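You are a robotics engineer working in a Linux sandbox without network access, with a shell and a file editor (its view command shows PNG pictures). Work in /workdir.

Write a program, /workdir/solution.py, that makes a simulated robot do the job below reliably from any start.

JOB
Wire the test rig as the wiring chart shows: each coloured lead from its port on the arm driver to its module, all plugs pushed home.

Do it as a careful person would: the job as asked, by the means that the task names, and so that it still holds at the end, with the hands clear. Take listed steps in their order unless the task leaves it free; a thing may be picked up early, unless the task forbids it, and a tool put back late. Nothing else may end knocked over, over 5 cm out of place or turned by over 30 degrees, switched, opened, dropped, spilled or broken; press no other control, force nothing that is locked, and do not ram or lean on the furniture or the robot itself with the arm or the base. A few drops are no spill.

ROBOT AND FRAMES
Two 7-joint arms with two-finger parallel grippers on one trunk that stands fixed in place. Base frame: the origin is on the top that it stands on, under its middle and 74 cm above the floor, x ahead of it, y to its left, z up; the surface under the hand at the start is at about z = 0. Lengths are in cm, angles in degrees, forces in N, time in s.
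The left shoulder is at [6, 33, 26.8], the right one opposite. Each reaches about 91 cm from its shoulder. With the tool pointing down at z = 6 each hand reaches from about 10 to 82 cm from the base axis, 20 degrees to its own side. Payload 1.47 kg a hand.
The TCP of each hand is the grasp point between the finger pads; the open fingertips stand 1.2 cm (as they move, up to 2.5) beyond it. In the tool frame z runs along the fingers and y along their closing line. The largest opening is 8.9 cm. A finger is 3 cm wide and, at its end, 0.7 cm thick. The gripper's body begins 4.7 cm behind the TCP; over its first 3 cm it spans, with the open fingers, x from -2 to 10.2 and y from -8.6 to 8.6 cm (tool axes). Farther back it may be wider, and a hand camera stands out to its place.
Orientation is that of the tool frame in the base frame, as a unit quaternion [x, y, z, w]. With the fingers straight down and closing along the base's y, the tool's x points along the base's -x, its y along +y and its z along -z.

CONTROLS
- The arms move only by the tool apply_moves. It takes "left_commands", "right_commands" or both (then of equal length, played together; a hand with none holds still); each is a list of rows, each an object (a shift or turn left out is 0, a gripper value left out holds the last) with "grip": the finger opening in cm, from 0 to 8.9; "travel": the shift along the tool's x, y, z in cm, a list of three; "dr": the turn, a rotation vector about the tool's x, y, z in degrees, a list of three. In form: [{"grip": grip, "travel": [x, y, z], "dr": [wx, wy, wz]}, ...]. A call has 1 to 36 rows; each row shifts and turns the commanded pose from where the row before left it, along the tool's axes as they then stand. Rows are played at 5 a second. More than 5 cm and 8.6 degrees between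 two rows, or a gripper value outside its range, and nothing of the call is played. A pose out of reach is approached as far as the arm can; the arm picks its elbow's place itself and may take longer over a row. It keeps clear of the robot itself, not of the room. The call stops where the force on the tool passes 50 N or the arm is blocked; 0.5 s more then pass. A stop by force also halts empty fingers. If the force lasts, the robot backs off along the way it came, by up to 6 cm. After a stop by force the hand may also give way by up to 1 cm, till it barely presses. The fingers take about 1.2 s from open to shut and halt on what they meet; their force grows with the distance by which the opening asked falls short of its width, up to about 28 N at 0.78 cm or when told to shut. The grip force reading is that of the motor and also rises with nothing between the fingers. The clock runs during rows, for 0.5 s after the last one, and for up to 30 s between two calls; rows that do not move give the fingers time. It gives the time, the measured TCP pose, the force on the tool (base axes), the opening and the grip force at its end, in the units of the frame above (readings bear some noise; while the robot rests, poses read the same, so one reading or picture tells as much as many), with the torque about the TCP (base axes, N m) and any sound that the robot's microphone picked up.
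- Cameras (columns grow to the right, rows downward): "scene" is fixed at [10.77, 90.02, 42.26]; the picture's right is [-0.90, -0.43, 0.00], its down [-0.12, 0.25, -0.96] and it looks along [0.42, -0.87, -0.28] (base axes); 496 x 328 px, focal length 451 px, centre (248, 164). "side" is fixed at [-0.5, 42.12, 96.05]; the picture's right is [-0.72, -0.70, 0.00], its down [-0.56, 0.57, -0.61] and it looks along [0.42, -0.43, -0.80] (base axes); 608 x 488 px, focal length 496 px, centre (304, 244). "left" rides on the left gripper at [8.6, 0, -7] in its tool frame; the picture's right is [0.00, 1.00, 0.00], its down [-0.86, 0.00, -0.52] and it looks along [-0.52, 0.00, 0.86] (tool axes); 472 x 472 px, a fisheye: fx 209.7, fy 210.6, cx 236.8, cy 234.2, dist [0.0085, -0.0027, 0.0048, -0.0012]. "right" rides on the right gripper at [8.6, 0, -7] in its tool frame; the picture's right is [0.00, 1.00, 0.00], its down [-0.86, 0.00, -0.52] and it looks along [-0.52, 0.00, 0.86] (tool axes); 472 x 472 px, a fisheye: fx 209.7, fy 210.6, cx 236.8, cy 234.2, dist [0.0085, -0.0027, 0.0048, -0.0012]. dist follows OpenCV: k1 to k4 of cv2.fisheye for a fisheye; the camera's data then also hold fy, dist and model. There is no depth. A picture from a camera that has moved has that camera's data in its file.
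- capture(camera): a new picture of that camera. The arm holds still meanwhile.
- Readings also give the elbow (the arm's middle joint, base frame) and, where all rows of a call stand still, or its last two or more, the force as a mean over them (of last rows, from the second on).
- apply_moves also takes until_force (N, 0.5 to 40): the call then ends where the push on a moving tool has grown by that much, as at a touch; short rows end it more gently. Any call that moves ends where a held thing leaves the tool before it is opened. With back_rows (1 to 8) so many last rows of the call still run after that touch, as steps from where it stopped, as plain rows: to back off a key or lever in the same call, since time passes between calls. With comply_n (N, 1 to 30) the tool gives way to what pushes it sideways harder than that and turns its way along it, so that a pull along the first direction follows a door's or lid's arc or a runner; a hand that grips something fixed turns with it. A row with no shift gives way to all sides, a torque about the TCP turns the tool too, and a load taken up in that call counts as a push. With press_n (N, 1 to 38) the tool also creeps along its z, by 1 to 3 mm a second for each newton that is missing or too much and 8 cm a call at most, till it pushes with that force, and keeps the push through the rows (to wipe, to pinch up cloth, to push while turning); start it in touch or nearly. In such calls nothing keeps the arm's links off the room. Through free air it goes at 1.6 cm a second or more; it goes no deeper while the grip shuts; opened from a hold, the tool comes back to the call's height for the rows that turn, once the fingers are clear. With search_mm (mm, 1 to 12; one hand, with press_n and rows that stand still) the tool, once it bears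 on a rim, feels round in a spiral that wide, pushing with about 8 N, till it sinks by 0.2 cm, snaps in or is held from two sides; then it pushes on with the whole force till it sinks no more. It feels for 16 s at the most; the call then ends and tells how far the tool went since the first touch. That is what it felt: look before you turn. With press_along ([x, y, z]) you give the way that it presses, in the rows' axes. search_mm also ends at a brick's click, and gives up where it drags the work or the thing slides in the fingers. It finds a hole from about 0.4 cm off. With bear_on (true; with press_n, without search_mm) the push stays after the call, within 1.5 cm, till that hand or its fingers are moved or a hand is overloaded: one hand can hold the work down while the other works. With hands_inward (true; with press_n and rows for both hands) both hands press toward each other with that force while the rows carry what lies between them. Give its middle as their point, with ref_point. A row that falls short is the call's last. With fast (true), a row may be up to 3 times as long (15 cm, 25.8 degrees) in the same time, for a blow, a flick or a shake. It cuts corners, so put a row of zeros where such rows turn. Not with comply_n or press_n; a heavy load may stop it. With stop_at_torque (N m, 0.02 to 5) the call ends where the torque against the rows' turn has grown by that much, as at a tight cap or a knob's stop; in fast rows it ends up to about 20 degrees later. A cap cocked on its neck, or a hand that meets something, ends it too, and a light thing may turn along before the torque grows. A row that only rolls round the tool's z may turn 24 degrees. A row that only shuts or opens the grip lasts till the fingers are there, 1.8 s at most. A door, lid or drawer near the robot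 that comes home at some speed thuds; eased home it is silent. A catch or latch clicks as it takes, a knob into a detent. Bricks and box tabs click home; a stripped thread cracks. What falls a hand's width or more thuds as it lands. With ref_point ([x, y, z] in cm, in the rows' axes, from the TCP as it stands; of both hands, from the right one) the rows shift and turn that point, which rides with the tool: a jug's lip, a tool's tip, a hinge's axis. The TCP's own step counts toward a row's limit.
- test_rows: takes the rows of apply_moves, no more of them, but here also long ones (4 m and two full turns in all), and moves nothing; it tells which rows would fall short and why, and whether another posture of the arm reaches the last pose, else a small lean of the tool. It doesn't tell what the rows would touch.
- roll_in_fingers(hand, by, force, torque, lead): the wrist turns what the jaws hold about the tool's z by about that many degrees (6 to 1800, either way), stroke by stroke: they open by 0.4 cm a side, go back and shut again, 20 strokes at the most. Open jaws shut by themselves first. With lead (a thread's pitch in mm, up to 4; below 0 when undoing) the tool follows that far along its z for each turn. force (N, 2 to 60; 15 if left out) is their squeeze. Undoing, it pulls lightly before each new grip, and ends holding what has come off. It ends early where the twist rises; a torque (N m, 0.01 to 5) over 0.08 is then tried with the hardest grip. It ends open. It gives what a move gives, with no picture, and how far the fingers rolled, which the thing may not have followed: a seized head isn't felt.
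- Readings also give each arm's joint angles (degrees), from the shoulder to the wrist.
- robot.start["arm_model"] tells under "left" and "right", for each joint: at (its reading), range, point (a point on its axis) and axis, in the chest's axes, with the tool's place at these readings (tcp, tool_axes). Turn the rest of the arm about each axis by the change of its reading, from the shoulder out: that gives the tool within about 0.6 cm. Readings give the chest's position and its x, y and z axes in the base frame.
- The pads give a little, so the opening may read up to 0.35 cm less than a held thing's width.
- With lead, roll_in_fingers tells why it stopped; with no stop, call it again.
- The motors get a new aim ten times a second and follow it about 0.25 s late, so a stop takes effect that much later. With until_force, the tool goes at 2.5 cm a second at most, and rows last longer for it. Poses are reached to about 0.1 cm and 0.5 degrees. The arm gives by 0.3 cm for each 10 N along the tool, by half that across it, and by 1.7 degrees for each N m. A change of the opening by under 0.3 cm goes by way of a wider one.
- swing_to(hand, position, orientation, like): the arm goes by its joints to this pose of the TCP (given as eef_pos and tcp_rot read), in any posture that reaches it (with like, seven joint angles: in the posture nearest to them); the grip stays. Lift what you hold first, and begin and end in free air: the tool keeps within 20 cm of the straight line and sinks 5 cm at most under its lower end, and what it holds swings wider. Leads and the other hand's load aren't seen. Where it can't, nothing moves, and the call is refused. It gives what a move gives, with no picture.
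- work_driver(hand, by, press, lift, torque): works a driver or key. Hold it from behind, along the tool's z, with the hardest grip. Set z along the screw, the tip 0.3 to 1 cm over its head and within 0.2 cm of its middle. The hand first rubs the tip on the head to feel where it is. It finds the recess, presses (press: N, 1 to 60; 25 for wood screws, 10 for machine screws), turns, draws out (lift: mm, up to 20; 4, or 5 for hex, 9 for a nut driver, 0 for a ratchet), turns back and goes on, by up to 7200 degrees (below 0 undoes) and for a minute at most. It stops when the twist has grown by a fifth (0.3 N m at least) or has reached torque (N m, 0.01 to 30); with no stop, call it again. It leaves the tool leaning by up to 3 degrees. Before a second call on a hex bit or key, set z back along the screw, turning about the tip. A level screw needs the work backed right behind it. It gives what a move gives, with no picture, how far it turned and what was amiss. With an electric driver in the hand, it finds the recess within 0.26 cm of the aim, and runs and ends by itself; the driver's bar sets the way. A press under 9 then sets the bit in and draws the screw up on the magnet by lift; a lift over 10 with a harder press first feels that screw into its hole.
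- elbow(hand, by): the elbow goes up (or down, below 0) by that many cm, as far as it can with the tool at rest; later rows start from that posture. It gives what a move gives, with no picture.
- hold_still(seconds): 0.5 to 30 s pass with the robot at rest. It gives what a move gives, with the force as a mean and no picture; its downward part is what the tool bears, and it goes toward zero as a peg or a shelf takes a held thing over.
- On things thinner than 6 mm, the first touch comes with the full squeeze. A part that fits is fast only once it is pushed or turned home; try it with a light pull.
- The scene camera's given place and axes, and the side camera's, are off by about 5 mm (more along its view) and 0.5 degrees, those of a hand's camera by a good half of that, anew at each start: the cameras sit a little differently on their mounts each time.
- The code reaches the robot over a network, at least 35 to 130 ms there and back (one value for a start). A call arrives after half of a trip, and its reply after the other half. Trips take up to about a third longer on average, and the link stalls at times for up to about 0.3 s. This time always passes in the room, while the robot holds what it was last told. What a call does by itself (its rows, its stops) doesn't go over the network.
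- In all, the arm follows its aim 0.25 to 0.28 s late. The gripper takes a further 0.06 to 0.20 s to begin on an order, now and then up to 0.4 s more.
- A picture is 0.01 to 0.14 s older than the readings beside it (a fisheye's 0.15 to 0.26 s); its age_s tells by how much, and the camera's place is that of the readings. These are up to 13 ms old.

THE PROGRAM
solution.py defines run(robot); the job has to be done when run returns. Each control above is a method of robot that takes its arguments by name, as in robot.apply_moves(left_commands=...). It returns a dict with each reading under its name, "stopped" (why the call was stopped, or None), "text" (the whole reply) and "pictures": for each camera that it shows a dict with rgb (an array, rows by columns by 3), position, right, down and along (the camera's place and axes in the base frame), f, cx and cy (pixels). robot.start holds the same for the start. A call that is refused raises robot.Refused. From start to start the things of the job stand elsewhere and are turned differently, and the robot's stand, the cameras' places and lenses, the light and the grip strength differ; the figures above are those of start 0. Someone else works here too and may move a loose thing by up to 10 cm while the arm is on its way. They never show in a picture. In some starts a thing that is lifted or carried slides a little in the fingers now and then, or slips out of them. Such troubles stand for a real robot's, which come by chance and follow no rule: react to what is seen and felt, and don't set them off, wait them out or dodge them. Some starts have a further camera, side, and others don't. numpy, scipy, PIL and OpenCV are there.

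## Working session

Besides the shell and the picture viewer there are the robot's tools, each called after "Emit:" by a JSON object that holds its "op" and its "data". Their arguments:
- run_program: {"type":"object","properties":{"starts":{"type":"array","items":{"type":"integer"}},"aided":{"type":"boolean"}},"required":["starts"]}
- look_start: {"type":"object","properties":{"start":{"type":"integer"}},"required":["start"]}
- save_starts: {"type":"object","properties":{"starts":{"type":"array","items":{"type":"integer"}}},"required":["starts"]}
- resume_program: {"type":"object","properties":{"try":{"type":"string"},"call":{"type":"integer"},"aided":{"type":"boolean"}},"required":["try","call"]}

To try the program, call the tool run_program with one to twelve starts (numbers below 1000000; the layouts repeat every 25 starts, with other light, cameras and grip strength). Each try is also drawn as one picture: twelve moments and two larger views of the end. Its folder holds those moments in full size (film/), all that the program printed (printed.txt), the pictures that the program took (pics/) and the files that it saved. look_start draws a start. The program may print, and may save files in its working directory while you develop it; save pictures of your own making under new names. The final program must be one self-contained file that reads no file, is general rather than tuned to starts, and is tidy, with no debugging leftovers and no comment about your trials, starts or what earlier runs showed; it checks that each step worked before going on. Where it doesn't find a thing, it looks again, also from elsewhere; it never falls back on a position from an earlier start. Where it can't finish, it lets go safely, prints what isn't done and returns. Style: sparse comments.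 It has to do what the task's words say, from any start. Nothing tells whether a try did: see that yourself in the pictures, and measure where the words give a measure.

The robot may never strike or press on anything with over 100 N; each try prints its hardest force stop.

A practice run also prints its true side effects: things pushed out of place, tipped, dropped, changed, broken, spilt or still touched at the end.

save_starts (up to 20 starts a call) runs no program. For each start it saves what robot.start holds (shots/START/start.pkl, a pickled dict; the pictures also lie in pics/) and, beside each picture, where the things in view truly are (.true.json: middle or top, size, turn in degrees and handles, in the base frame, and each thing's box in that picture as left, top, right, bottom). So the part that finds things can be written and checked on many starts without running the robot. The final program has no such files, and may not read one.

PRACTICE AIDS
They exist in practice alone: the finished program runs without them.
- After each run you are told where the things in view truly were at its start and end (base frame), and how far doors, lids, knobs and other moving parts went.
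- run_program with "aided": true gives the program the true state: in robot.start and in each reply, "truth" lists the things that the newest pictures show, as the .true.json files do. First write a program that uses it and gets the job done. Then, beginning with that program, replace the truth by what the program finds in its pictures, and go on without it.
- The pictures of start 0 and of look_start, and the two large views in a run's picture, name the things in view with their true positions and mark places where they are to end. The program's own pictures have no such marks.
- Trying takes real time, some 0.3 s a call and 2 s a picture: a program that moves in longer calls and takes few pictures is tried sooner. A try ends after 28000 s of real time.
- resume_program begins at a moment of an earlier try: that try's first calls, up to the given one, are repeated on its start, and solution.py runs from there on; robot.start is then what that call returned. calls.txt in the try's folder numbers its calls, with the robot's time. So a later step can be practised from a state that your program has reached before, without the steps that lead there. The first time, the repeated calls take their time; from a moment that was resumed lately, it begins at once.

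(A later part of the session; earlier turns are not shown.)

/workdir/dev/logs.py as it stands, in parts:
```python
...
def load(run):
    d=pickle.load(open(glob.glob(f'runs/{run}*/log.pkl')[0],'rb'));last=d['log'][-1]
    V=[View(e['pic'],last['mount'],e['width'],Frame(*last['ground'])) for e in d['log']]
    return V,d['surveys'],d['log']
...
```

```bash
cd /workdir && cat src/h_job.py; cat dev/hook.py
```

```text
# Hand poses (x, y, z, yaw, pitch) to look from: first in the base frame for the left hand, then in the rig's frame.
SEARCH = [(38, 12, 27), (38, 2, 27), (44, 20, 27), (33, -10, 27), (32, 14, 30), (50, 5, 30), (42, -18, 27)]
SOCKET_VIEWS = [(-2.5, 20, 13, 10, 25), (-7, 8, 10, 40, 0), (-7, -4, 10, -30, 0), (-2.5, -20, 13, 0, 25)]
CHART_VIEWS = [(1, -10, 25, 0, 60), (1, 0, 25, 0, 60), (-3, -16, 24, -5, 65), (3, 6, 28, 10, 55)]
BENCH_VIEWS = [(-13, -20, 17, 38, 9), (5, -6, 16, -10, -22), (-14, 3, 16, -5, -5), (2, 31, 16, 35, -30)]
MORE_VIEWS = [(-11, 22, 16, 15, -10), (0, 10, 16, 20, -20), (-2, -20, 16, 0, -20)]
CARRY = 8.5  # the height of a carried plug
MOVES = 60


class Stuck(Exception):
    pass


def mirrored(hand, x, y, z, yaw=0., pitch=0.):
    return posed(x, y * hand.side, z, yaw * hand.side, pitch)


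def look_from(hand, frame):
    hand.straighten()
    hand.travel(frame, grip=WIDE)
    return hand.look()


def withdraw(hand):
    hand.travel(hand.ground.inv() * mirrored(hand, 36, 46, 32, 30))


def locate_rig(hand):
    """The rig's rough pose in the base frame, once two views agree on it."""
    found = []
    for pose in SEARCH:
        rig, score = find_rig(look_from(hand, mirrored(hand, *pose)))
        if score > 0.45:
            if any(np.linalg.norm(rig.o - other.o) < 2 and abs(rig.yaw - other.yaw) < 4 for other in found):
                return rig
            found.append(rig)
    raise Stuck('the rig was not found')


def set_up(robot):
    """Find the rig and give the hand on its side, calibrated on the sockets, with the views taken for that."""
    hand, idle = Hand(robot, 'left'), Hand(robot, 'right')
    withdraw(idle)
    rig = locate_rig(hand)
    if rig.o[1] < -2:
        withdraw(hand)
        hand = idle
    views = []
    for shift in (0, 2, -2):
        views += [look_from(hand, rig * (mirrored(hand, *pose) + [-abs(shift) / 2, shift, 0])) for pose in SOCKET_VIEWS]
        for reach in (1.4, 0.6, 0.3):
            rig, agreeing = adjust(rig, views, hand.mount, reach)
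        if agreeing >= 10:
            hand.ground, hand.frame = rig, rig.inv() * hand.frame
            for view in views:
                view.given = rig.inv() * view.given
            return hand, views
    raise Stuck('the sockets were not found')


def read_wiring(hand, views):
    for pose in CHART_VIEWS:
        hand.move(hand.at_height(20))
        chart = look_from(hand, mirrored(hand, *pose))
        if wiring := read_chart(chart, views):
            return wiring
        views = views + [look_from(hand, posed(-1, y + pose[1] / 4, 14, 0, 30)) for y in (20, -20)]
    raise Stuck('the chart could not be read')


def guessed_plug(wire):
    """Stands in for a plug that can't be made out at the start of this wire."""
    ahead = unit((wire[0] - wire[4]) * [1, 1, 0])
    return Plug(flat(*(wire[0] + TAIL * ahead)[:2], np.degrees(np.arctan2(ahead[1], ahead[0])), HALF), None, 0.)


def as_lead(plugs, wire, loop, before):
    """A lead from what was seen of it, with its ends in the same order as before."""
    if len(plugs) == 1 and span(wire) > LENGTH:
        wire = resample(wire[distances(wire) < LENGTH])
    plugs = plugs + [guessed_plug(wire), guessed_plug(wire[::-1])][len(plugs):]

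    def shift(plugs):
        return sum(np.linalg.norm(a.middle - b.middle) for a, b in zip(plugs, before.plugs))
    if before and shift(plugs[::-1]) < shift(plugs):
        plugs, wire = plugs[::-1], wire[::-1]
    return Lead(plugs, wire, loop)


class Job:
    def __init__(self, hand, wiring):
        self.hand, self.wiring = hand, wiring
        self.leads, self.plan = {}, []
        self.tries, self.misses, self.tugs = Counter(), Counter(), Counter()  # for each plug
        self.seated = {}  # the colour in each socket where a plug was felt to go home
        self.least_depth = {}  # a plug seen farther out than this is pushed again
        self.held = None  # the plug's pose in the hand

    def survey(self):
        hand, views = self.hand, []
        for poses in (BENCH_VIEWS, MORE_VIEWS):
            frames = [mirrored(hand, *pose) for pose in poses]
            frames.sort(key=lambda f: f.o[1], reverse=bool(hand.frame.o[1] > 0))
            views += [look_from(hand, frame) for frame in frames]
            bench = Bench(views, self.seated)
            if bench.complete:
                break
        self.leads = {c: as_lead(bench.plugs[c], bench.wires[c], bench.loops[c], self.leads.get(c))
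                      for c in HUES if bench.wires[c] is not None}
        depths = {(p.socket, c): p.pose.o[0] for c in HUES for p in bench.plugs[c]}
        still = {s: c for s, c in self.seated.items() if depths.get((s, c), -9) > self.least_depth[s]}
        self.seated = {} if hand.heard('pop') > len(self.seated) - len(still) else still
        for socket, colour in self.seated.items():
            self.least_depth[socket] = max(self.least_depth[socket], min(depths[socket, colour], 0.03) - 0.12)

    def undone(self):
        return [c for c, sockets in self.wiring.items() if any(self.seated.get(s) != c for s in sockets)]

    def work(self):
        for _ in range(MOVES):
            self.survey()
            if not self.undone():
                return
            planner = Planner(self.hand, self.leads, self.wiring, self.seated, self.tries)
            self.plan = planner.improve(self.plan, 1 if self.plan else 6)
            while self.plan:
                colour, end, goal = self.plan[0]
                at_goal = self.leads[colour].plugs[end].socket == goal
                self.tries[colour, end] += 1
                if not (self.push_home(colour, end) if at_goal else self.carry_out(colour, end, goal)):
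                    break
                self.plan.pop(0)
                if not at_goal:
                    break

    def obstacles(self, colour, end, length=5.):
        return np.concatenate([lead.beyond(end, length) if c == colour else lead.balls for c, lead in self.leads.items()])

    def carry_out(self, colour, end, goal):
        lead = self.leads[colour]
        plug, other = lead.plugs[end], lead.plugs[1 - end]
        ways = self.ways(colour, end, goal)
        if plug.socket is None and (not ways or self.misses[colour, end] >= 1):
            self.tug(colour, end, min(5 + 3 * self.tugs[colour, end], 14))
            self.misses[colour, end] = 0
            self.tugs[colour, end] += 1
            return False
        grasp, goal = ways[self.tugs[colour, end] // 2 % len(ways)] if ways else (GRASPS[0], goal)
        if not self.take(colour, end, grasp):
            return False
        self.back_out(plug, self.obstacles(colour, end))
        moved = lead.after(end, goal)[0]
        target = moved.plugs[end]
        passing = [other.pose + [-2, 0, 7]] if lead.flips(end, target.pose.o[1]) and abs(other.pose.yaw) < 30 else []
        if target.socket is None:
            done = self.carry(passing, target.pose + UP)
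        else:
            done = self.carry(passing, target.pose + [-2.5, 0, 0]) and self.insert(colour, goal)
        self.put_down()
        if done:
            self.leads[colour] = moved
        return done

    def ways(self, colour, end, goal):
        """Grasps that have room at the plug, each with the goal, or with a free spot if it can't serve there."""
        hand, lead, balls = self.hand, self.leads[colour], self.obstacles(colour, end)
        plug = lead.plugs[end]

        def serves(grasp, goal):
            here, there = (grasp_frame(p.pose, grasp) for p in (plug, lead.after(end, goal)[0].plugs[end]))
            return feasible(hand, there) and abs(hand.wrist(there)[2] - hand.wrist(here)[2]) < 175

        def trouble(spot):
            moved, strain = lead.after(end, spot)
            return strain + crowding(moved.plugs[end], balls) @ LAYING + np.linalg.norm(plug.pose.o[:2] - spot) / 10

        ways = {g: way_in(hand, grasp_frame(plug.pose, g), JAWS, plug.top, balls) for g in GRASPS if plug.quality}
        grasps = sorted((g for g in ways if ways[g] is not None), key=lambda g: GRASPS.index(g) + 6.5 * bool(ways[g]))
        for goal in [goal] + sorted(SPOTS, key=trouble):
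            if serving := [(g, goal) for g in grasps if serves(g, goal)]:
                return serving
        return []

    def come_down(self, frame, opening, way):
        """Bring the open fingers to frame, till they touch something."""
        hand = self.hand
        if way:
            hand.grip(0)
            hand.move(way[0] + 4 * UP, within=0.1)
            hand.move(way[0], step=1, until_force=3)
            hand.move(way[1], step=0.7, until_force=6, within=0.15)
            hand.grip(opening)
        else:
            hand.move(frame * Frame(2.2 * UP), grip=opening, within=0.15)
        hand.move(frame, step=0.4, until_force=3.5)

    def take(self, colour, end, grasp):
        """Come down on a plug, with a last look on the way, and shut the fingers on it."""
        hand, plug = self.hand, self.leads[colour].plugs[end]
        lying = plug.middle[2] < 1.02 and abs(plug.pose.pitch) < 4
        pose = flat(*plug.pose.o[:2], plug.pose.yaw, HALF) if lying else posed(*plug.pose.o, plug.pose.yaw, plug.pose.pitch)
        self.misses[colour, end] += 0.5
        if not hand.hover(grasp_frame(pose, grasp) * Frame(5.5 * UP), 3.2):
            return False
        seen, overlap = fit_plug([hand.look()], colour, pose, (0.3, 0.3, 0, 5, 0, 0))
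        if not overlap or overlap[0] < 0.7 or np.linalg.norm(seen.o - pose.o) > 1:
            return False
        self.misses[colour, end] += 0.5
        frame = grasp_frame(seen, grasp)
        self.come_down(frame, JAWS, way_in(hand, frame, JAWS, Plug(seen).top, self.obstacles(colour, end)))
        if hand.near(frame, 0.4):
            hand.grip(0)
            if abs(hand.width - 2 * HALF) < 0.25:
                held = hand.frame.inv() * seen
                self.held = posed(held.o[0], 0, held.o[2], 180 * grasp[3], held.pitch)
                self.misses[colour, end] = 0
                return True
        self.let_go()
        return False

    def back_out(self, plug, balls):
        """Draw the held plug out of its socket, or from under what lies over its front."""
        near = plug.pose.into(balls[balls[:, 2] > 0.55, :3])
        clear = self.hand.frame + -3 * plug.pose.A[:, 0] + 0.3 * UP * (plug.socket is None)
        if (plug.socket is not None or (abs(near[:, :2] + [0.7, 0]) < [2.8, 2.2]).all(1).any()) and feasible(self.hand, clear):
            self.hand.move(clear, step=0.7)

    def holding(self):
        if self.hand.width < 1.2:
            self.held = None
        return self.held is not None

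    def holding_at(self, pose):
        """The hand's frame that puts the held plug at this pose."""
        return pose * self.held.inv()

    def carry(self, passing, target):
        """Lift the plug and bring it to target; it goes over its partner side by side, so that the wire rolls over."""
        hand = self.hand
        start = hand.frame * self.held
        lifted, over = (Frame([min(p.o[0], x), p.o[1], CARRY], p.A) for p, x in ((start, -1.5), (target, -4)))
        passing = [p for p in passing if feasible(hand, self.holding_at(p))]
        return (hand.move(*map(self.holding_at, [lifted, *passing, over]), step=3.5) and self.holding()
                and hand.move(self.holding_at(target), step=2.5) and self.holding())

    def check_hold(self, colour):
        """See whether the plug still sits well in the fingers, and how far along."""
        hand = self.hand
        pose, overlap = fit_plug([hand.look()], colour, hand.frame * self.held, (0.3, 0, 0, 0, 0, 0), (9, 6, 3), held=True)
        if not self.holding() or not overlap or overlap[0] < 0.65:
            return False
        shift = (hand.frame * self.held).into(pose.o)[0]
        # From the camera a plug that slid back looks like one that slid down.
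        self.held = self.held * Frame([shift, 0, 0] if shift > -0.3 else [shift / 2, 0, shift / 2])
        return True

    def press(self, force, **search):
        along = FLIP @ self.hand.frame.A.T @ [1, 0, 0]
        self.hand.heard('snap')
        self.hand.play([{'grip': 0}] * 4, press_n=force, press_along=along.tolist(), **search)
        return self.hand.heard('snap')

    def insert(self, colour, socket):
        hand, home = self.hand, Frame(socket_at(socket))
        for force, search in ((18, 4), (24, 8)):
            if not self.check_hold(colour) or not feasible(hand, self.holding_at(home)):
                break
            if not hand.move(self.holding_at(home + [-1.3, 0, 0]), within=0.06) or not self.holding():
                break
            if self.press(force, search_mm=search):
                self.seated[socket], self.least_depth[socket] = colour, -0.15
            elif not self.holding():
                break
            elif not self.check_hold(colour) or (hand.frame * self.held).o[0] < -0.35:
                hand.move(hand.frame + [-2, 0, 0], step=1)
                continue
            self.let_go()
            return True
        return False

    def push_home(self, colour, end):
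        """Press a plug that sits in its socket, but isn't known to be home."""
        if not self.take(colour, end, GRASPS[1]):
            return False
        done = self.press(20) or self.holding() and (self.hand.frame * self.held).o[0] > -0.2
        if done:
            socket = self.leads[colour].plugs[end].socket
            self.seated[socket], self.least_depth[socket] = colour, -0.4
        self.let_go()
        return done

    def put_down(self):
        """Lay a plug that is still held on the table, clear of the rig, and leave."""
        hand = self.hand
        if self.holding():
            pose = hand.frame * self.held
            spot = flat(min(pose.o[0], -5), pose.o[1], pose.yaw, HALF + 0.05)
            if pose.o[2] > 2.5:
                hand.move(self.holding_at(Frame([*spot.o[:2], pose.o[2]], pose.A)))
            if self.holding():
                hand.move(self.holding_at(spot), step=0.6, until_force=3)
            self.let_go()

    def let_go(self, opening=JAWS):
        """Open and rise; a wire that pulls at the fingers is given slack, so that it drops off."""
        hand, self.held = self.hand, None
        hand.grip(opening)
        hand.move(hand.frame + 6 * UP)
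        for _ in range(3):
            slack = hand.frame + 3 * unit(hand.force * [1, 1, 0])
            if np.linalg.norm(hand.force) > 4.5 and feasible(hand, slack):
                hand.move(slack)

    def pinches(self, wire, balls):
        """Places to pinch the wire near its start, with their cost, their distance along it and the way in."""
        along = distances(wire)
        for k, flip in itertools.product(np.flatnonzero((along > 2.2)[:-2] & (along < 14)[:-2]), (0, 180)):
            ahead = wire[k - 2] - wire[k + 2]
            frame = posed(*wire[k, :2], TIPS + max(wire[k, 2] - 0.7, 0) - 0.15, np.degrees(np.arctan2(ahead[1], ahead[0])) + flip)
            if feasible(self.hand, frame):
                way = way_in(self.hand, frame, PINCH, wire[max(k - 3, 0):k + 4, 2].max() + 0.4, balls[balls[:, 2] > 0.4])
                lying = max(0.3 - finger_gap(frame, PINCH, balls[balls[:, 2] <= 0.4]), 0)
                cost = 0.2 * along[k] + 3 * lying + (3 if way is None else 0.6 * bool(way)) + 0.4 * np.random.rand()
                yield cost + abs(self.hand.wrist(frame)[1] - 50) / 200, along[k], frame, way

    def tug(self, colour, end, force):
        """Pull a plug that the fingers can't get at to a free place, by its wire."""
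        hand, lead = self.hand, self.leads[colour]
        plug, other, around = lead.plugs[end], lead.plugs[1 - end], self.obstacles(colour, end, 17)
        _, along, frame, way = min(self.pinches(lead.wire[::1 - 2 * end], around), key=lambda p: p[0], default=[None] * 4)
        if frame is None:
            return
        slack, reach = np.clip((along - 3) / 6, 0, 1), np.linalg.norm((plug.pose.o - frame.o)[:2])

        def trouble(there):
            return (awkwardness(hand, there) + crowding(there, around) @ TAKING + abs(there.pose.yaw) / 60
                    + max(there.pose.o[0] + 3.5, 0) + max(abs(there.middle[1]) - RIG_HALF, 0)
                    + max(np.linalg.norm(there.middle - other.middle) - 29, 0))

        def cost(to):
            line = (plug.pose.o - to.o) * [1, 1, 0]
            towed = flat(*(to.o + reach * unit(line))[:2], np.degrees(np.arctan2(line[1], line[0])), HALF)
            towed = towed if np.linalg.norm(line) > reach else plug.pose
            return ((1 - slack) * trouble(Plug(to * frame.inv() * plug.pose)) + slack * trouble(Plug(towed))
                    + 9 * (not feasible(hand, to)) + 0.1 * abs(np.linalg.norm(to.o - frame.o) - 4)
                    + 2 * max(-finger_gap(to + (frame.o - to.o) / 2 + UP, 0.4, around), 0))
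        turns = (0, np.clip(-plug.pose.yaw, -60, 60))
        to = min((posed(*frame.o + [dx, dy, 0], frame.yaw + by) for dx in range(-12, 7, 2) for dy in range(-10, 11, 2)
                  for by in turns), key=cost)
        if hand.hover(frame + 6 * UP, PINCH):
            self.come_down(frame, PINCH, way)
            hand.move(hand.frame + 0.08 * UP)
            hand.grip(0)
            if hand.width > 0.2:
                hand.move(hand.frame + UP)
                hand.move(to + 1.2 * UP, step=1, until_force=force)
                hand.move(hand.frame + -0.7 * UP, until_force=3)
        self.let_go(PINCH)


def run(robot):
    job = None
    try:
        hand, views = set_up(robot)
        job = Job(hand, read_wiring(hand, views))
        job.work()
    except (Stuck, robot.Refused) as error:
        print('Stopped:', error)
    if job is None:
        print('Not done: no lead is plugged in.')
        return
    print(f'Not done: {", ".join(job.undone())}.' if job.undone() else 'All leads are plugged in as the chart shows.')
    with suppress(robot.Refused):
        job.put_down()
        job.hand.travel(mirrored(job.hand, -12, 8, 26), grip=WIDE)


import pickle,time,sys,traceback
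np.set_printoptions(precision=2,suppress=True,linewidth=200)
LOG=[];T0=time.time();CLOCK=[0];SURV=[];LIMIT=1500
OUT=open('log.txt','w') if 'NOLOG' not in globals() else None
def say(*a): print('%4.0f/%5.1f'%(time.time()-T0,CLOCK[0]),*a,file=OUT,flush=True)
def fp(f): return '(%.2f %.2f %.2f y%.0f p%.1f)'%(*f.o,f.yaw,f.pitch)
def _look(self):
    self.read(self.robot.hold_still(seconds=0.5))
    r=self.robot.capture(camera=self.name)
    tags=[f.name for f in traceback.extract_stack()[-5:-1]]
    LOG.append(dict(pic=r['pictures'][self.name],width=self.width,frame=(self.frame.o,self.frame.A),ground=(self.ground.o,self.ground.A),tags=tags,truth=r.get('truth'),mount=self.mount.copy(),clock=CLOCK[0]))
    if CLOCK[0]>LIMIT: raise Stuck('debug time limit')
    v=View(r['pictures'][self.name],self.mount,self.width,self.ground);v.n=len(LOG)-1
    return v
Hand.look=_look
_read=Hand.read
def read(self,reply):
    _read(self,reply);CLOCK[0]=reply['clock']
    ex=[l for l in reply['text'].splitlines() if not l.startswith(('left_','right_','clock','chest','left joints','right joints','stops so far','picture','arm_model')) and l.strip()]
    ex=[e.replace('the commanded pose','cp').replace('the force on the tool changed by as much as was asked','FORCE')[:130] for e in ex if not(e.endswith('as far as the arm can: row 1') and False)]
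    if ex and CLOCK[0]>0: say('      #',self.name,ex,fp(self.frame),np.round(self.joints),reply[self.name+'_contact_force'],self.width)
Hand.read=read
def trace(owner,name,fmt=lambda r,*a,**k:repr(r)):
    g=globals() if owner is None else None
    f=g[name] if g else getattr(owner,name)
    def w(*a,**k):
        r=f(*a,**k)
        t=fmt(r,*a,**k)
        if t: say(name,t)
        return r
    if g: g[name]=w
    else: setattr(owner,name,w)
def fmtplan(plan): return ' '.join('%s%d>%s'%(c[0],e,str(g).replace(' ','')) for c,e,g in plan)
trace(None,'find_rig',lambda r,*a:fp(r[0])+' %.2f'%r[1])
trace(None,'adjust',lambda r,*a:fp(r[0])+' %d %s'%(r[1],a[2]) if a[3]<0.5 else '')
trace(None,'read_chart')
def _fit(r,views,colour,guess,spread,*a,**k):
    if sys._getframe(2).f_code.co_name in('take','check_hold'): return '  #%d %s d=%s'%(views[0].n,fp(r[0]),fp(guess.inv()*r[0]))+str(np.array(r[1]))
trace(None,'fit_plug',_fit)
def _bench(r,b,views,seated):
    SURV.append(([v.n for v in views],dict(seated)))
    return 'S%d %s'%(len(SURV)-1,b.complete)+''.join('\n        %-6s'%c+' | '.join('%s %s q%.2f'%(p.socket,fp(p.pose),p.quality) for p in b.plugs[c])+(' L=%.1f'%span(b.wires[c]) if b.wires[c] is not None else '') for c in HUES)
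trace(Bench,'__init__',_bench)
trace(Planner,'improve',lambda r,s,*a:'%.1f (%.1f) %s'%(s.cost(r),s.cost(r[:1]),fmtplan(r)))
trace(Job,'ways',lambda r,*a:str(r[:2]))
for n in('take','carry','check_hold','press','insert','push_home','tug'):
    trace(Job,n,lambda r,s,*a,**k:'%s hand %s %s w=%.2f %s'%(r,fp(s.hand.frame),np.round(s.hand.joints).astype(int),s.hand.width,'plug '+fp(s.hand.frame*s.held) if s.held else ''))
trace(Job,'carry_out',lambda r,s,*a:'===== %s %s'%(a,r))
trace(Hand,'move',lambda r,s,*a,**k:'' if r or s.stopped else 'SHORT want %s got %s %s'%(fp(a[-1]),fp(s.frame),np.round(s.joints)))
_st=Hand.straighten
def straighten(self):
    j=self.joints;_st(self)
    if j is not self.joints: say('straighten',np.round(j),np.round(self.joints))
Hand.straighten=straighten
_run=run
def run(robot):
    try: _run(robot)
    except Exception: traceback.print_exc(file=sys.stdout)
    finally: pickle.dump(dict(log=LOG,surveys=SURV),open('log.pkl','wb'))
```

```bash
cd /workdir && cat dev/logs.py; python3 dev/logs.py 016_start218 0 1 2 3 7 8; head -30 runs/016_start218/log.txt | cut -c1-220; grep improve runs/016_start218/log.txt | cut -c1-200
```

```text
exec(open('dev/lib.py').read())
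def load(run):
    d=pickle.load(open(glob.glob(f'runs/{run}*/log.pkl')[0],'rb'));last=d['log'][-1]
    V=[View(e['pic'],last['mount'],e['width'],Frame(*last['ground'])) for e in d['log']]
    return V,d['surveys'],d['log']
if __name__=='__main__' and sys.argv[0].endswith('logs.py'):
    V,S,log=load(sys.argv[1]);ims=[]
    for k in (map(int,sys.argv[2:]) if sys.argv[2:] else range(len(S))):
        t=time.time();b=Bench([V[n] for n in S[k][0]],S[k][1]);print(k,S[k][0],'%.1f'%(time.time()-t),b.complete);show(b)
        im=topview(b,6);cv2.putText(im,'S%d'%k,(5,20),0,0.7,(0,0,0),2);ims.append(im)
    cv2.imwrite('v/b.png',mont(ims,3))
0 [7, 8, 9, 10] 4.1 True
  red    None (-11.14 -21.34 0.88) y-22 p1 q0.91 | None (-8.34 -14.99 0.82) y-24 p0 q0.91 L=37.7
  yellow None (-10.21 -6.71 0.83) y19 p-1 q0.89 | None (-11.86 -0.84 0.87) y23 p1 q0.89 L=37.5
  green  None (-9.80 25.61 0.77) y31 p-0 q0.90 | None (-5.81 19.30 0.81) y25 p0 q0.88 L=37.7
  blue   None (-6.72 5.55 0.85) y-32 p1 q0.89 | None (-2.29 11.30 0.85) y-37 p1 q0.88 L=37.8
1 [12, 13, 14, 15] 4.5 True
  red    None (-8.35 -14.97 0.83) y-24 p0 q0.91 | None (-11.15 -21.33 0.89) y-22 p1 q0.91 L=37.7
  yellow None (-10.22 -6.69 0.84) y19 p-1 q0.90 | None (-11.87 -0.83 0.88) y23 p1 q0.89 L=37.6
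  green  None (-12.13 24.53 0.81) y30 p-0 q0.89 | None (-16.29 18.47 1.09) y-26 p-4 q0.80 L=4.8
  blue   None (-9.28 5.08 0.87) y-20 p1 q0.89 | None (-2.30 11.42 0.84) y-30 p1 q0.88 L=38.1
2 [18, 19, 20, 21] 8.7 True
  red    None (-11.39 -21.50 0.83) y-36 p0 q0.92 | None (-8.32 -15.33 0.82) y-41 p1 q0.90 L=37.7
  yellow 2 (0.04 6.90 4.00) y0 p0 q0.90 | None (-7.39 -9.74 0.84) y-11 p-0 q0.90 L=37.9
  green  None (-12.15 24.57 0.77) y30 p-0 q0.88 | None (-16.32 18.51 1.08) y-26 p-4 q0.81 L=4.8
  blue   None (-2.32 11.44 0.82) y-31 p1 q0.89 | None (-9.32 5.05 0.89) y-21 p2 q0.83 L=38.3
3 [22, 23, 24, 25] 11.3 True
  red    None (-11.37 -21.49 0.84) y-36 p0 q0.92 | None (-8.31 -15.33 0.82) y-41 p1 q0.91 L=37.7
  yellow 2 (0.06 6.90 4.00) y0 p0 q0.89 | None (-7.37 -9.74 0.83) y-11 p-0 q0.89 L=37.9
  green  None (-12.13 24.54 0.79) y30 p-1 q0.89 | None (-16.31 18.45 1.13) y-27 p-3 q0.80 L=4.8
  blue   None (-2.30 11.42 0.84) y-31 p1 q0.88 | None (-9.32 5.05 0.91) y-21 p2 q0.81 L=38.2
7 [41, 42, 43, 44] 10.7 True
  red    None (-15.36 -28.71 0.86) y-56 p1 q0.92 | None (-8.30 -15.52 0.81) y-51 p-1 q0.91 L=37.8
  yellow 2 (0.06 6.90 4.00) y0 p0 q0.90 | None (-8.16 -12.09 0.85) y-21 p-2 q0.93 L=38.1
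  green  None (-12.13 24.56 0.77) y30 p-1 q0.91 | None (-16.30 18.50 1.09) y-26 p-4 q0.80 L=4.8
  blue   None (-2.32 11.43 0.82) y-31 p1 q0.88 | None (-9.30 5.08 0.85) y-20 p2 q0.83 L=38.0
8 [45, 46, 47, 48] 10.1 True
  red    None (-8.31 -15.53 0.80) y-51 p-1 q0.91 | None (-15.36 -28.70 0.84) y-56 p0 q0.90 L=37.8
  yellow 2 (0.06 6.90 4.00) y0 p0 q0.91 | None (-8.17 -12.08 0.86) y-21 p-2 q0.93 L=38.0
  green  None (-15.21 24.85 0.78) y33 p-0 q0.89 | None (-18.76 18.65 1.11) y-26 p-2 q0.82 L=4.4
  blue   None (-5.28 13.32 0.83) y-16 p1 q0.89 | None (-9.91 5.12 0.87) y-27 p1 q0.80 L=38.2
   8/  6.7 find_rig (37.66 7.04 0.00 y-0 p0.0) 0.76
  13/ 10.7 find_rig (37.76 6.88 0.00 y-0 p0.0) 0.74
  33/ 27.4 adjust (37.48 6.91 0.00 y-0 p0.0) 17 [-0.   -0.13 -0.37 -0.02  0.07 -0.47]
  40/ 33.2 read_chart {'yellow': (2, 6), 'red': (3, 0), 'green': (4, 7), 'blue': (5, 1)}
  69/ 50.4 __init__ S0 True
        red   None (-11.14 -21.34 0.88 y-22 p0.7) q0.91 | None (-8.34 -14.99 0.82 y-24 p0.1) q0.91 L=37.7
        yellowNone (-10.21 -6.71 0.83 y19 p-0.8) q0.89 | None (-11.86 -0.84 0.87 y23 p1.4) q0.89 L=37.5
        green None (-9.80 25.61 0.77 y31 p-0.3) q0.90 | None (-5.81 19.30 0.81 y25 p0.2) q0.88 L=37.7
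        blue  None (-6.72 5.55 0.85 y-32 p0.9) q0.89 | None (-2.29 11.30 0.85 y-37 p1.4) q0.88 L=37.8
 124/ 50.4 improve 27.1 (5.7) g1>(-19.5,15.5) y0>6 b0>5 b1>1 r1>(-19.5,11) y1>2 r0>3 g1>4 g0>7 r1>0
 124/ 50.4 ways [((1.7, -15, -0.22, 0), (-19.5, 15.5))]
 138/ 82.5 fit_plug   #11 (-5.72 19.39 0.80 y25 p0.0) d=(0.11 0.05 0.00 y-0 p0.0)[0.95]
 141/ 87.3 take True hand (-6.61 18.75 2.97 y25 p-14.8) [  35   -6  -24  161   10   37 -153] w=1.60 plug (-5.64 19.20 0.80 y25 p0.0)
 150/ 92.7       # left ["left hand out of reach, approached as far as the arm can: row 3 (row 3: the arm would meet the robot's body; short by 1.7 cm and 0"] (-20.25 16.09 5.58 y-40 p-14.8) [  97.  -79.  -74.  172.  -62
 155/ 95.4       # left ["left hand out of reach, approached as far as the arm can: row 1 (row 1: the arm would meet the robot's body; short by 1.6 cm and 0"] (-20.25 16.10 5.63 y-40 p-14.8) [  48.  -37.  -10.  178.   -7
 156/ 96.2       # left ["left hand out of reach, approached as far as the arm can: row 1 (row 1: the arm would meet the robot's body; short by 1.6 cm and 0"] (-20.25 16.11 5.62 y-40 p-14.8) [  48.  -37.  -10.  178.   -7
 156/ 96.2 move SHORT want (-20.32 16.19 3.97 y-40 p-14.8) got (-20.25 16.11 5.62 y-40 p-14.8) [  48.  -37.  -10.  178.   -7.   54. -174.]
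 156/ 96.2 carry False hand (-20.25 16.11 5.62 y-40 p-14.8) [  48  -37  -10  178   -7   54 -174] w=1.60 plug (-19.42 15.43 3.45 y-40 p-0.0)
 157/ 97.9       # left ["left hand out of reach, approached as far as the arm can: row 1 (row 1: the arm would meet the robot's body; short by 0.5 cm and 0"] (-20.25 16.11 5.62 y-40 p-14.8) [  48.  -37.  -10.  178.   -7
 158/ 98.7       # left ["left hand out of reach, approached as far as the arm can: row 1 (row 1: the arm would meet the robot's body; short by 0.5 cm and 0"] (-20.25 16.11 5.62 y-40 p-14.8) [  48.  -37.  -10.  178.   -7
 159/ 99.5       # left ["left hand out of reach, approached as far as the arm can: row 1 (row 1: the arm would meet the robot's body; short by 0.5 cm and 0"] (-20.25 16.11 5.62 y-40 p-14.8) [  48.  -37.  -10.  178.   -7
 159/ 99.5 move SHORT want (-20.25 16.12 3.02 y-40 p-14.8) got (-20.25 16.11 5.62 y-40 p-14.8) [  48.  -37.  -10.  178.   -7.   54. -174.]
 162/103.0 carry_out ===== ('green', 1, (-19.5, 15.5)) False
 163/103.8       # left ["left hand out of reach, approached as far as the arm can: row 1 (row 1: the arm would meet the robot's body; short by 3.3 cm and 0"] (-20.28 16.15 12.39 y-40 p-14.9) [  96.  -79.  -55.  168.  -4
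 164/105.3       # left ['left hand out of reach, approached as far as the arm can: row 1'] (-20.31 16.15 12.38 y-40 p-15.0) [  57.  -52.  -17.  172.  -12.   75. -168.] [-0.3, 0.5, -0.1] 2.38
 165/106.1       # left ["left hand out of reach, approached as far as the arm can: row 1 (row 1: the arm would meet the robot's body; short by 3.5 cm and 0"] (-20.30 16.15 12.78 y-40 p-14.9) [  57.  -53.  -17.  171.  -1
 165/106.9       # left ["left hand out of reach, approached as far as the arm can: row 1 (row 1: the arm would meet the robot's body; short by 3.8 cm and 0"] (-20.30 16.16 12.77 y-40 p-15.0) [  57.  -53.  -17.  171.  -1
 165/106.9 move SHORT want (-20.27 16.15 24.00 y-40 p-14.6) got (-20.30 16.16 12.77 y-40 p-15.0) [  57.  -53.  -17.  171.  -12.   76. -168.]
 167/109.4 straighten [  96.  -79.  -57.  169.  -45.   95. -133.] [  32.  -18.    2.  131.    0.   66. -147.]
 190/126.3 __init__ S1 True
 124/ 50.4 improve 27.1 (5.7) g1>(-19.5,15.5) y0>6 b0>5 b1>1 r1>(-19.5,11) y1>2 r0>3 g1>4 g0>7 r1>0
 202/126.3 improve 26.3 (2.9) y1>2 g0>(-19.5,-11) y0>6 b0>5 b1>1 g1>4 r1>3 r0>0 g0>7
 267/178.5 improve 26.2 (1.3) b1>1 r0>(-5,-24.5) y0>6 b0>5 g1>4 r1>3 r0>0 g0>7
 321/225.9 improve 26.4 (3.4) r0>(-5,-20) y0>6 b0>5 b1>1 g1>4 r1>3 r0>0 g0>7
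 381/274.2 improve 28.6 (4.5) r0>(-5,-24.5) y0>6 b0>5 b1>1 r1>3 r0>0 g1>4 g0>7
 448/322.6 improve 29.9 (5.1) r0>(-15,-29) g0>(-5,24.5) y0>6 g1>4 g0>7 b0>5 b1>1 r1>3 r0>0
 506/372.9 improve 29.6 (1.7) b1>1 r0>(-5,-24.5) y0>6 b0>5 g1>4 r1>3 r0>0 g0>7
 556/422.6 improve 31.6 (3.8) b1>1 r0>(-5,-24.5) r1>(-15,-15.5) y0>6 b0>5 g1>4 r1>3 r0>0 g0>7
 620/480.8 improve 28.9 (6.1) r0>(-5,-24.5) r1>(-19.5,-15.5) y0>6 b0>5 b1>1 g1>4 r1>3 r0>0 g0>7
 677/532.9 improve 31.0 (8.0) r0>(-5,-20) y0>6 b1>1 b0>5 g1>4 r1>3 r0>0 g0>7
 734/582.2 improve 32.0 (9.1) r0>(-5,-24.5) y0>6 b0>5 b1>1 g1>4 r1>3 r0>0 g0>7
 786/629.3 improve 32.6 (9.5) y0>6 b0>5 b1>1 g1>4 r1>3 r0>0 g0>7
 839/683.8 improve 33.6 (11.0) y0>6 b0>5 b1>1 g1>4 r1>3 r0>0 g0>7
 885/729.5 improve 33.6 (8.9) r0>(-5,-20) y0>6 b1>1 b0>5 r1>3 r0>0 g1>4 g0>7
 926/770.2 improve 37.5 (11.2) r0>(-9,-29) y0>6 b0>5 b1>1 g1>4 r1>3 r0>0 g0>7
 969/811.0 improve 35.1 (11.6) y0>6 b0>5 b1>1 r1>3 g1>4 g0>7 r0>0
1021/864.6 improve 34.3 (11.5) r1>(-19.5,-7) y0>6 b1>1 b0>5 r1>3 r0>0 g1>4 g0>7
1057/902.9 improve 34.7 (11.8) y0>6 b1>1 b0>5 r1>3 r0>0 g1>4 g0>7
1101/949.3 improve 34.3 (12.1) y0>6 b0>5 b1>1 g1>4 r1>3 r0>0 g0>7
1155/998.4 improve 35.1 (12.0) y0>6 b0>5 b1>1 r1>3 r0>0 g1>4 g0>7
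1217/1059.8 improve 34.7 (13.1) y0>6 b0>5 b1>1 g1>4 g0>7 r1>0 r0>3
1267/1110.8 improve 37.4 (4.6) g0>(-5,24.5) y0>6 b0>5 b1>1 g1>4 g0>7 r1>0 r0>3
1312/1159.2 improve 37.9 (13.9) y0>6 b0>5 r1>0 b1>1 g1>4 r0>3 g0>7
1371/1209.7 improve 38.6 (13.9) y0>6 b0>5 b1>1 g1>4 g0>7 r1>0 r0>3
1422/1265.9 improve 37.5 (5.2) b1>1 b0>5 y0>6 r1>0 g1>4 r0>3 g0>7
1467/1315.0 improve 34.8 (14.8) y0>6 b0>5 r1>0 g1>4 r0>3 g0>7
1509/1375.2 improve 35.2 (15.1) y0>6 b0>5 r1>0 g1>4 r0>3 g0>7
1550/1436.5 improve 35.5 (15.5) y0>6 b0>5 r1>0 g1>4 r0>3 g0>7
1593/1494.4 improve 35.8 (15.8) y0>6 b0>5 r1>0 g1>4 r0>3 g0>7
```

View /workdir/v/b.png

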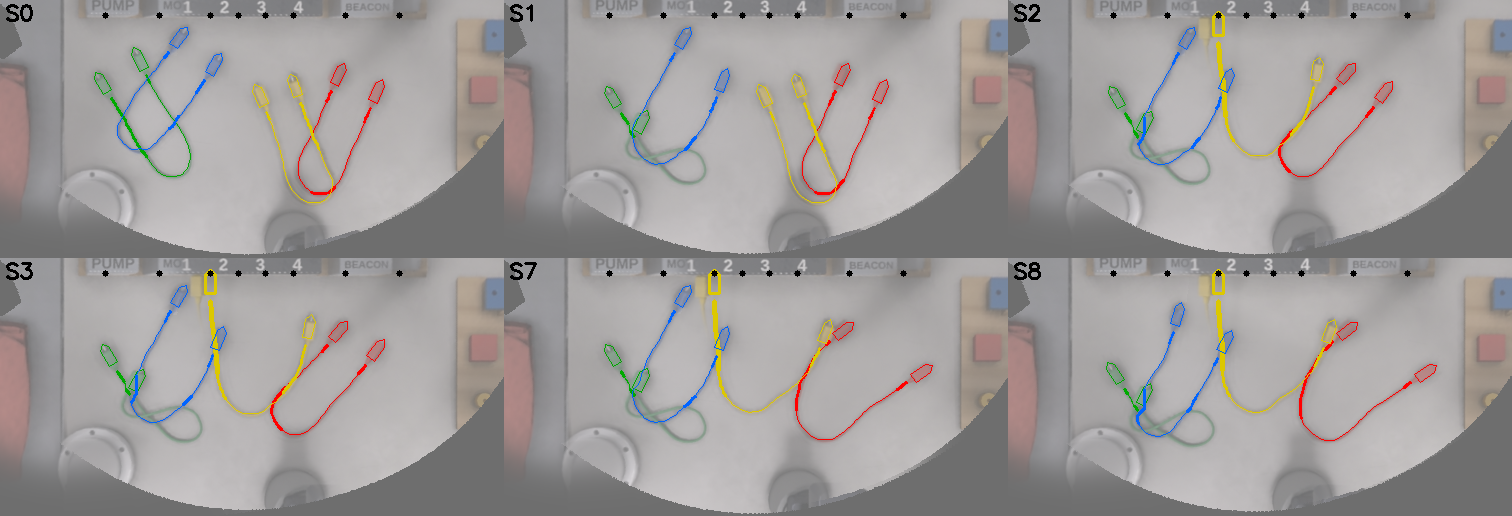

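```bash
cd /workdir && python3 dev/logs.py 016_start218 11 12 13 15 16 18 20 23 26 >/dev/null; cat dev/layouts.py | head -30
```

```text
import json,glob,numpy as np
def layout(s):
    th={}
    for f in glob.glob(f'shots/{s}/pics/*.true.json'):
        for t in json.load(open(f))['things']:
            th[(t['name'],tuple(t['centre']))]=t
    return list(th.values())
if __name__=='__main__':
    names=set()
    for s in range(25):
        L=layout(s);names|={t['name'] for t in L}
        o=''
        for c in('green','blue','yellow','red'):
            P=sorted([t for t in L if t['name']==c+' plug'],key=lambda t:-t['centre'][1])
            o+=' | '+c[0]+' '+' '.join('(%4.1f,%5.1f)'%tuple(p['centre'][:2]) for p in P)+' %3d'%(P[0]['yaw']+90)
        print('%2d'%s,o)
    print(names)
```

View /workdir/v/b.png

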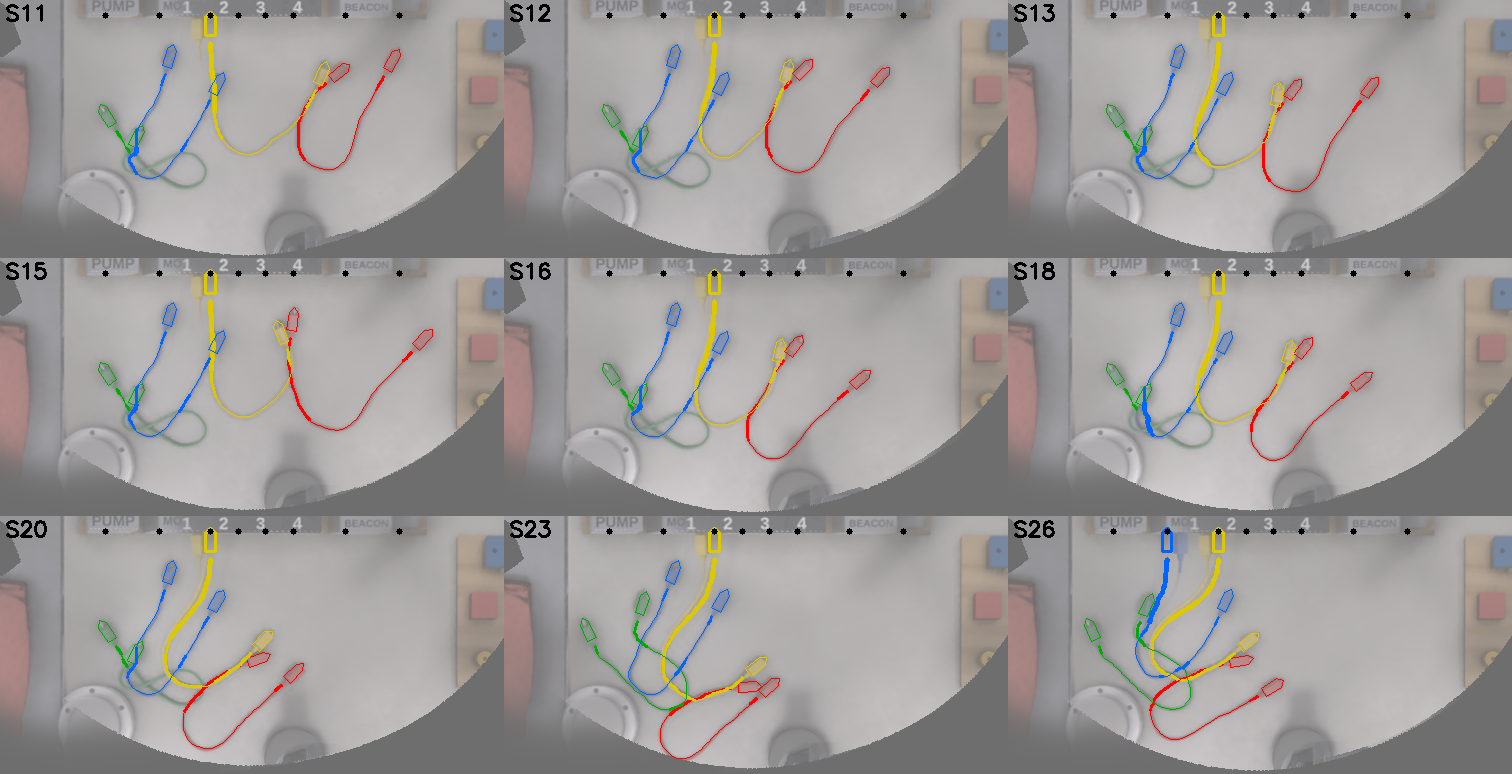

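```bash
cd /workdir && python3 dev/layouts.py; grep -n "" runs/016_start218/calls.txt | awk 'NR%25==0' | cut -c1-120 | head -40; python3 - <<'E'
import pickle
s=pickle.load(open('shots/0/start.pkl','rb'))
import pprint; pprint.pprint(s['arm_model']['left'],width=200)
E
```

```text
 0  | g (36.6, 28.3) (38.3, 21.3)  14 | b (31.9, 13.6) (32.1,  6.4)   2 | y (39.4,  6.4) (39.3, -0.8)  -1 | r (36.9,-14.1) (34.3,-20.8) -21
 1  | g (39.2, 28.5) (38.3, 21.3)  -7 | b (34.4, 16.1) (34.8,  8.9)   3 | y (33.2,  4.9) (35.3, -2.1)  17 | r (32.2,-12.8) (28.9,-19.3) -37
 2  | g (25.7, 28.9) (28.5, 22.2)  23 | b (39.1, 20.7) (39.8, 13.6)   5 | y (38.1,  1.9) (39.6, -5.1)  12 | r (30.4,-13.0) (33.9,-19.3)  29
 3  | g (34.3, 35.5) (35.4, 28.4)   9 | b (45.2, 29.6) (42.0, 23.1) -26 | y (42.4,  8.9) (40.7,  1.9) -13 | r (41.2, -2.9) (40.6,-10.1)  -5
 4  | g (35.8, 32.8) (33.6, 26.0) -18 | b (41.4, 19.2) (38.6, 12.5) -23 | y (38.6,  5.4) (40.8, -1.5)  19 | r (34.0, -8.8) (30.7,-15.3) -26
 5  | g (30.8, 20.9) (30.9, 13.7)   1 | b (38.0, 13.2) (37.1,  6.1)  -7 | y (36.0,  0.3) (34.6, -6.7) -12 | r (39.0,-14.4) (38.5,-21.6)  -4
 6  | g (41.3, 28.9) (40.2, 21.7) -10 | b (40.1, 16.0) (39.5,  8.9)  -5 | y (44.9,  0.7) (42.9, -6.2) -16 | r (31.1,  0.5) (28.7, -6.3) -18
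 7  | g (39.3, 38.6) (35.4, 32.6) -33 | b (45.2, 20.7) (42.6, 14.0) -22 | y (43.0,  6.8) (39.4,  0.6) -31 | r (44.6,-10.6) (45.5,-17.7)   7
 8  | g (38.5, 20.7) (36.8, 13.5)   1 | b (36.7, 24.3) (38.8, 17.4)   5 | y (37.3,  4.6) (37.5, -2.6)   2 | r (28.4, -8.6) (26.5,-15.6) -15
 9  | g (38.3, 31.5) (38.1, 24.3)  -2 | b (28.8, 13.2) (30.5,  6.2)  14 | y (37.3,  6.2) (39.6, -0.6)  18 | r (21.7,  0.8) (23.8, -6.1)  17
10  | g (37.5, 30.9) (35.6, 24.0) -15 | b (39.4, 18.9) (38.4, 11.8)  -8 | y (30.0,  1.1) (33.2, -5.4)  26 | r (23.8, -7.5) (25.2,-14.6)  11
11  | g (38.9, 28.9) (39.5, 21.7)   5 | b (34.3, 18.0) (33.5, 10.9)  -6 | y (38.5,  6.2) (39.7, -0.9)  10 | r (38.3, -8.4) (39.3,-15.6)   9
12  | g (34.2, 34.1) (35.5, 27.2)  12 | b (39.6, 21.5) (35.6, 15.5) -32 | y (34.5,  0.4) (38.5, -5.7)  29 | r (38.9,-14.2) (35.4,-20.5) -22
13  | g (20.0, 21.7) (22.5, 14.8)  12 | b (31.1, 17.0) (30.1,  9.9)  -8 | y (29.6,  4.2) (32.5, -2.4)  24 | r (24.0, -6.9) (28.4,-12.7)  37
14  | g (32.9, 37.5) (36.0, 31.0)  25 | b (31.6, 21.0) (30.3, 13.9) -11 | y (35.7,  9.3) (34.1,  2.3) -13 | r (32.5, -5.8) (31.2,-12.9) -10
15  | g (36.3, 38.5) (38.8, 31.7)  20 | b (41.6, 23.4) (45.2, 17.2)  33 | y (37.0, 10.3) (39.2,  3.1)  19 | r (37.6, -9.0) (40.7,-15.5)  26
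16  | g (43.0, 35.8) (42.4, 28.6)  -5 | b (34.6, 13.2) (35.6,  6.0)   8 | y (40.3,  1.5) (41.1, -5.5)  12 | r (40.3,-14.6) (38.2,-21.5) -18
17  | g (37.4, 33.9) (36.8, 26.7)  -5 | b (34.0, 19.8) (37.2, 13.4)  26 | y (34.5,  0.9) (37.7, -5.6)  26 | r (31.4,-13.8) (33.1,-20.9)  13
18  | g (26.4, 31.9) (30.3, 25.7)  31 | b (34.0, 19.2) (29.4, 13.3) -37 | y (24.2,  5.6) (25.9, -0.1)  22 | r (27.7, -7.3) (24.9,-13.8) -24
19  | g (37.2, 29.8) (38.6, 22.7)  11 | b (29.1,  7.8) (29.7,  0.6)   7 | y (37.1,  3.9) (39.7, -2.8)  21 | r (36.5, -8.3) (32.2,-14.1) -36
20  | g (27.4, 28.8) (30.9, 22.6)  26 | b (31.4, 15.2) (28.0,  8.7) -29 | y (36.1,  6.5) (36.0, -0.7)   0 | r (33.4, -9.5) (35.7,-16.3)  19
21  | g (35.1, 37.5) (38.7, 31.2)  30 | b (38.8, 17.6) (42.7, 11.5)  33 | y (38.6,  5.7) (37.7, -0.8)   5 | r (37.1, -8.1) (33.2,-14.0) -31
22  | g (35.2, 41.3) (33.5, 34.3) -14 | b (34.4, 16.8) (36.5,  9.9)  18 | y (43.3, 16.2) (43.8,  9.0)   4 | r (34.1,  4.0) (35.7, -3.0)  13
23  | g (26.1, 30.1) (28.6, 23.3)  20 | b (37.2, 20.8) (34.7, 14.0) -20 | y (31.9,  2.6) (29.4, -4.1) -20 | r (35.1,-15.4) (37.9,-22.0)  23
24  | g (37.0, 35.2) (36.7, 28.0)  -3 | b (32.9, 15.5) (33.7,  8.4)   6 | y (29.5,  3.3) (32.5, -3.3)  25 | r (32.2,-11.7) (35.8,-17.9)  30
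{'red lead', 'clamp plate', 'thumb nut', 'rubber pad', 'blue lead', 'blue plug', 'yellow lead', 'green plug', 'folded red t-shirt', 'vacuum pump', 'red plug', 'yellow plug', 'green lead'}
25:25 38.8 s hold_still
50:50 99.5 s apply_moves
75:75 149.7 s apply_moves
100:100 200.7 s apply_moves
125:125 255.7 s apply_moves
150:150 304.5 s apply_moves
175:175 354.4 s apply_moves
200:200 410.9 s hold_still
225:225 468.0 s apply_moves
250:250 521.2 s hold_still
275:275 570.7 s capture
300:300 621.9 s hold_still
325:325 672.2 s hold_still
350:350 715.5 s apply_moves
375:375 758.8 s capture
400:400 803.7 s hold_still
425:425 853.1 s hold_still
450:450 895.7 s capture
475:475 941.8 s capture
500:500 987.3 s swing_to
525:525 1041.2 s apply_moves
550:550 1087.5 s apply_moves
575:575 1133.6 s elbow
600:600 1178.5 s apply_moves
625:625 1231.5 s apply_moves
650:650 1266.0 s capture
675:675 1307.4 s capture
700:700 1345.8 s apply_moves
725:725 1389.0 s apply_moves
750:750 1414.0 s apply_moves
775:775 1459.2 s elbow
800:800 1489.0 s apply_moves
825:825 1523.7 s apply_moves
{'at': [73.13, -42.54, -42.72, 128.37, -27.39, 86.07, -139.04],
 'axis': [[0.0, 0.0, -1.0], [0.957, 0.2902, 0.0], [0.1962, -0.647, -0.7368], [0.558, 0.6916, -0.4587], [-0.754, 0.6534, 0.0679], [0.6549, 0.7557, 0.0004], [-0.0007, 0.0, 1.0]],
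 'point': [[6.0, 33.0, 0.0], [6.0, 33.0, 0.0], [0.25, 51.96, 21.59], [4.48, 50.27, 24.2], [33.0, 30.28, 28.74], [33.0, 30.28, 28.74], [38.75, 25.3, 19.05]],
 'range': [[-175.0, 175.0], [-116.0, 118.0], [-175.0, 175.0], [-3.0, 181.0], [-175.0, 175.0], [-95.0, 178.0], [-175.0, 175.0]],
 'slides': [False, False, False, False, False, False, False],
 'tcp': [38.76, 25.3, 4.07],
 'tool_axes': [[-1.0, -0.0009, -0.0007], [-0.0009, 1.0, 0.0], [0.0007, 0.0, -1.0]]}
```

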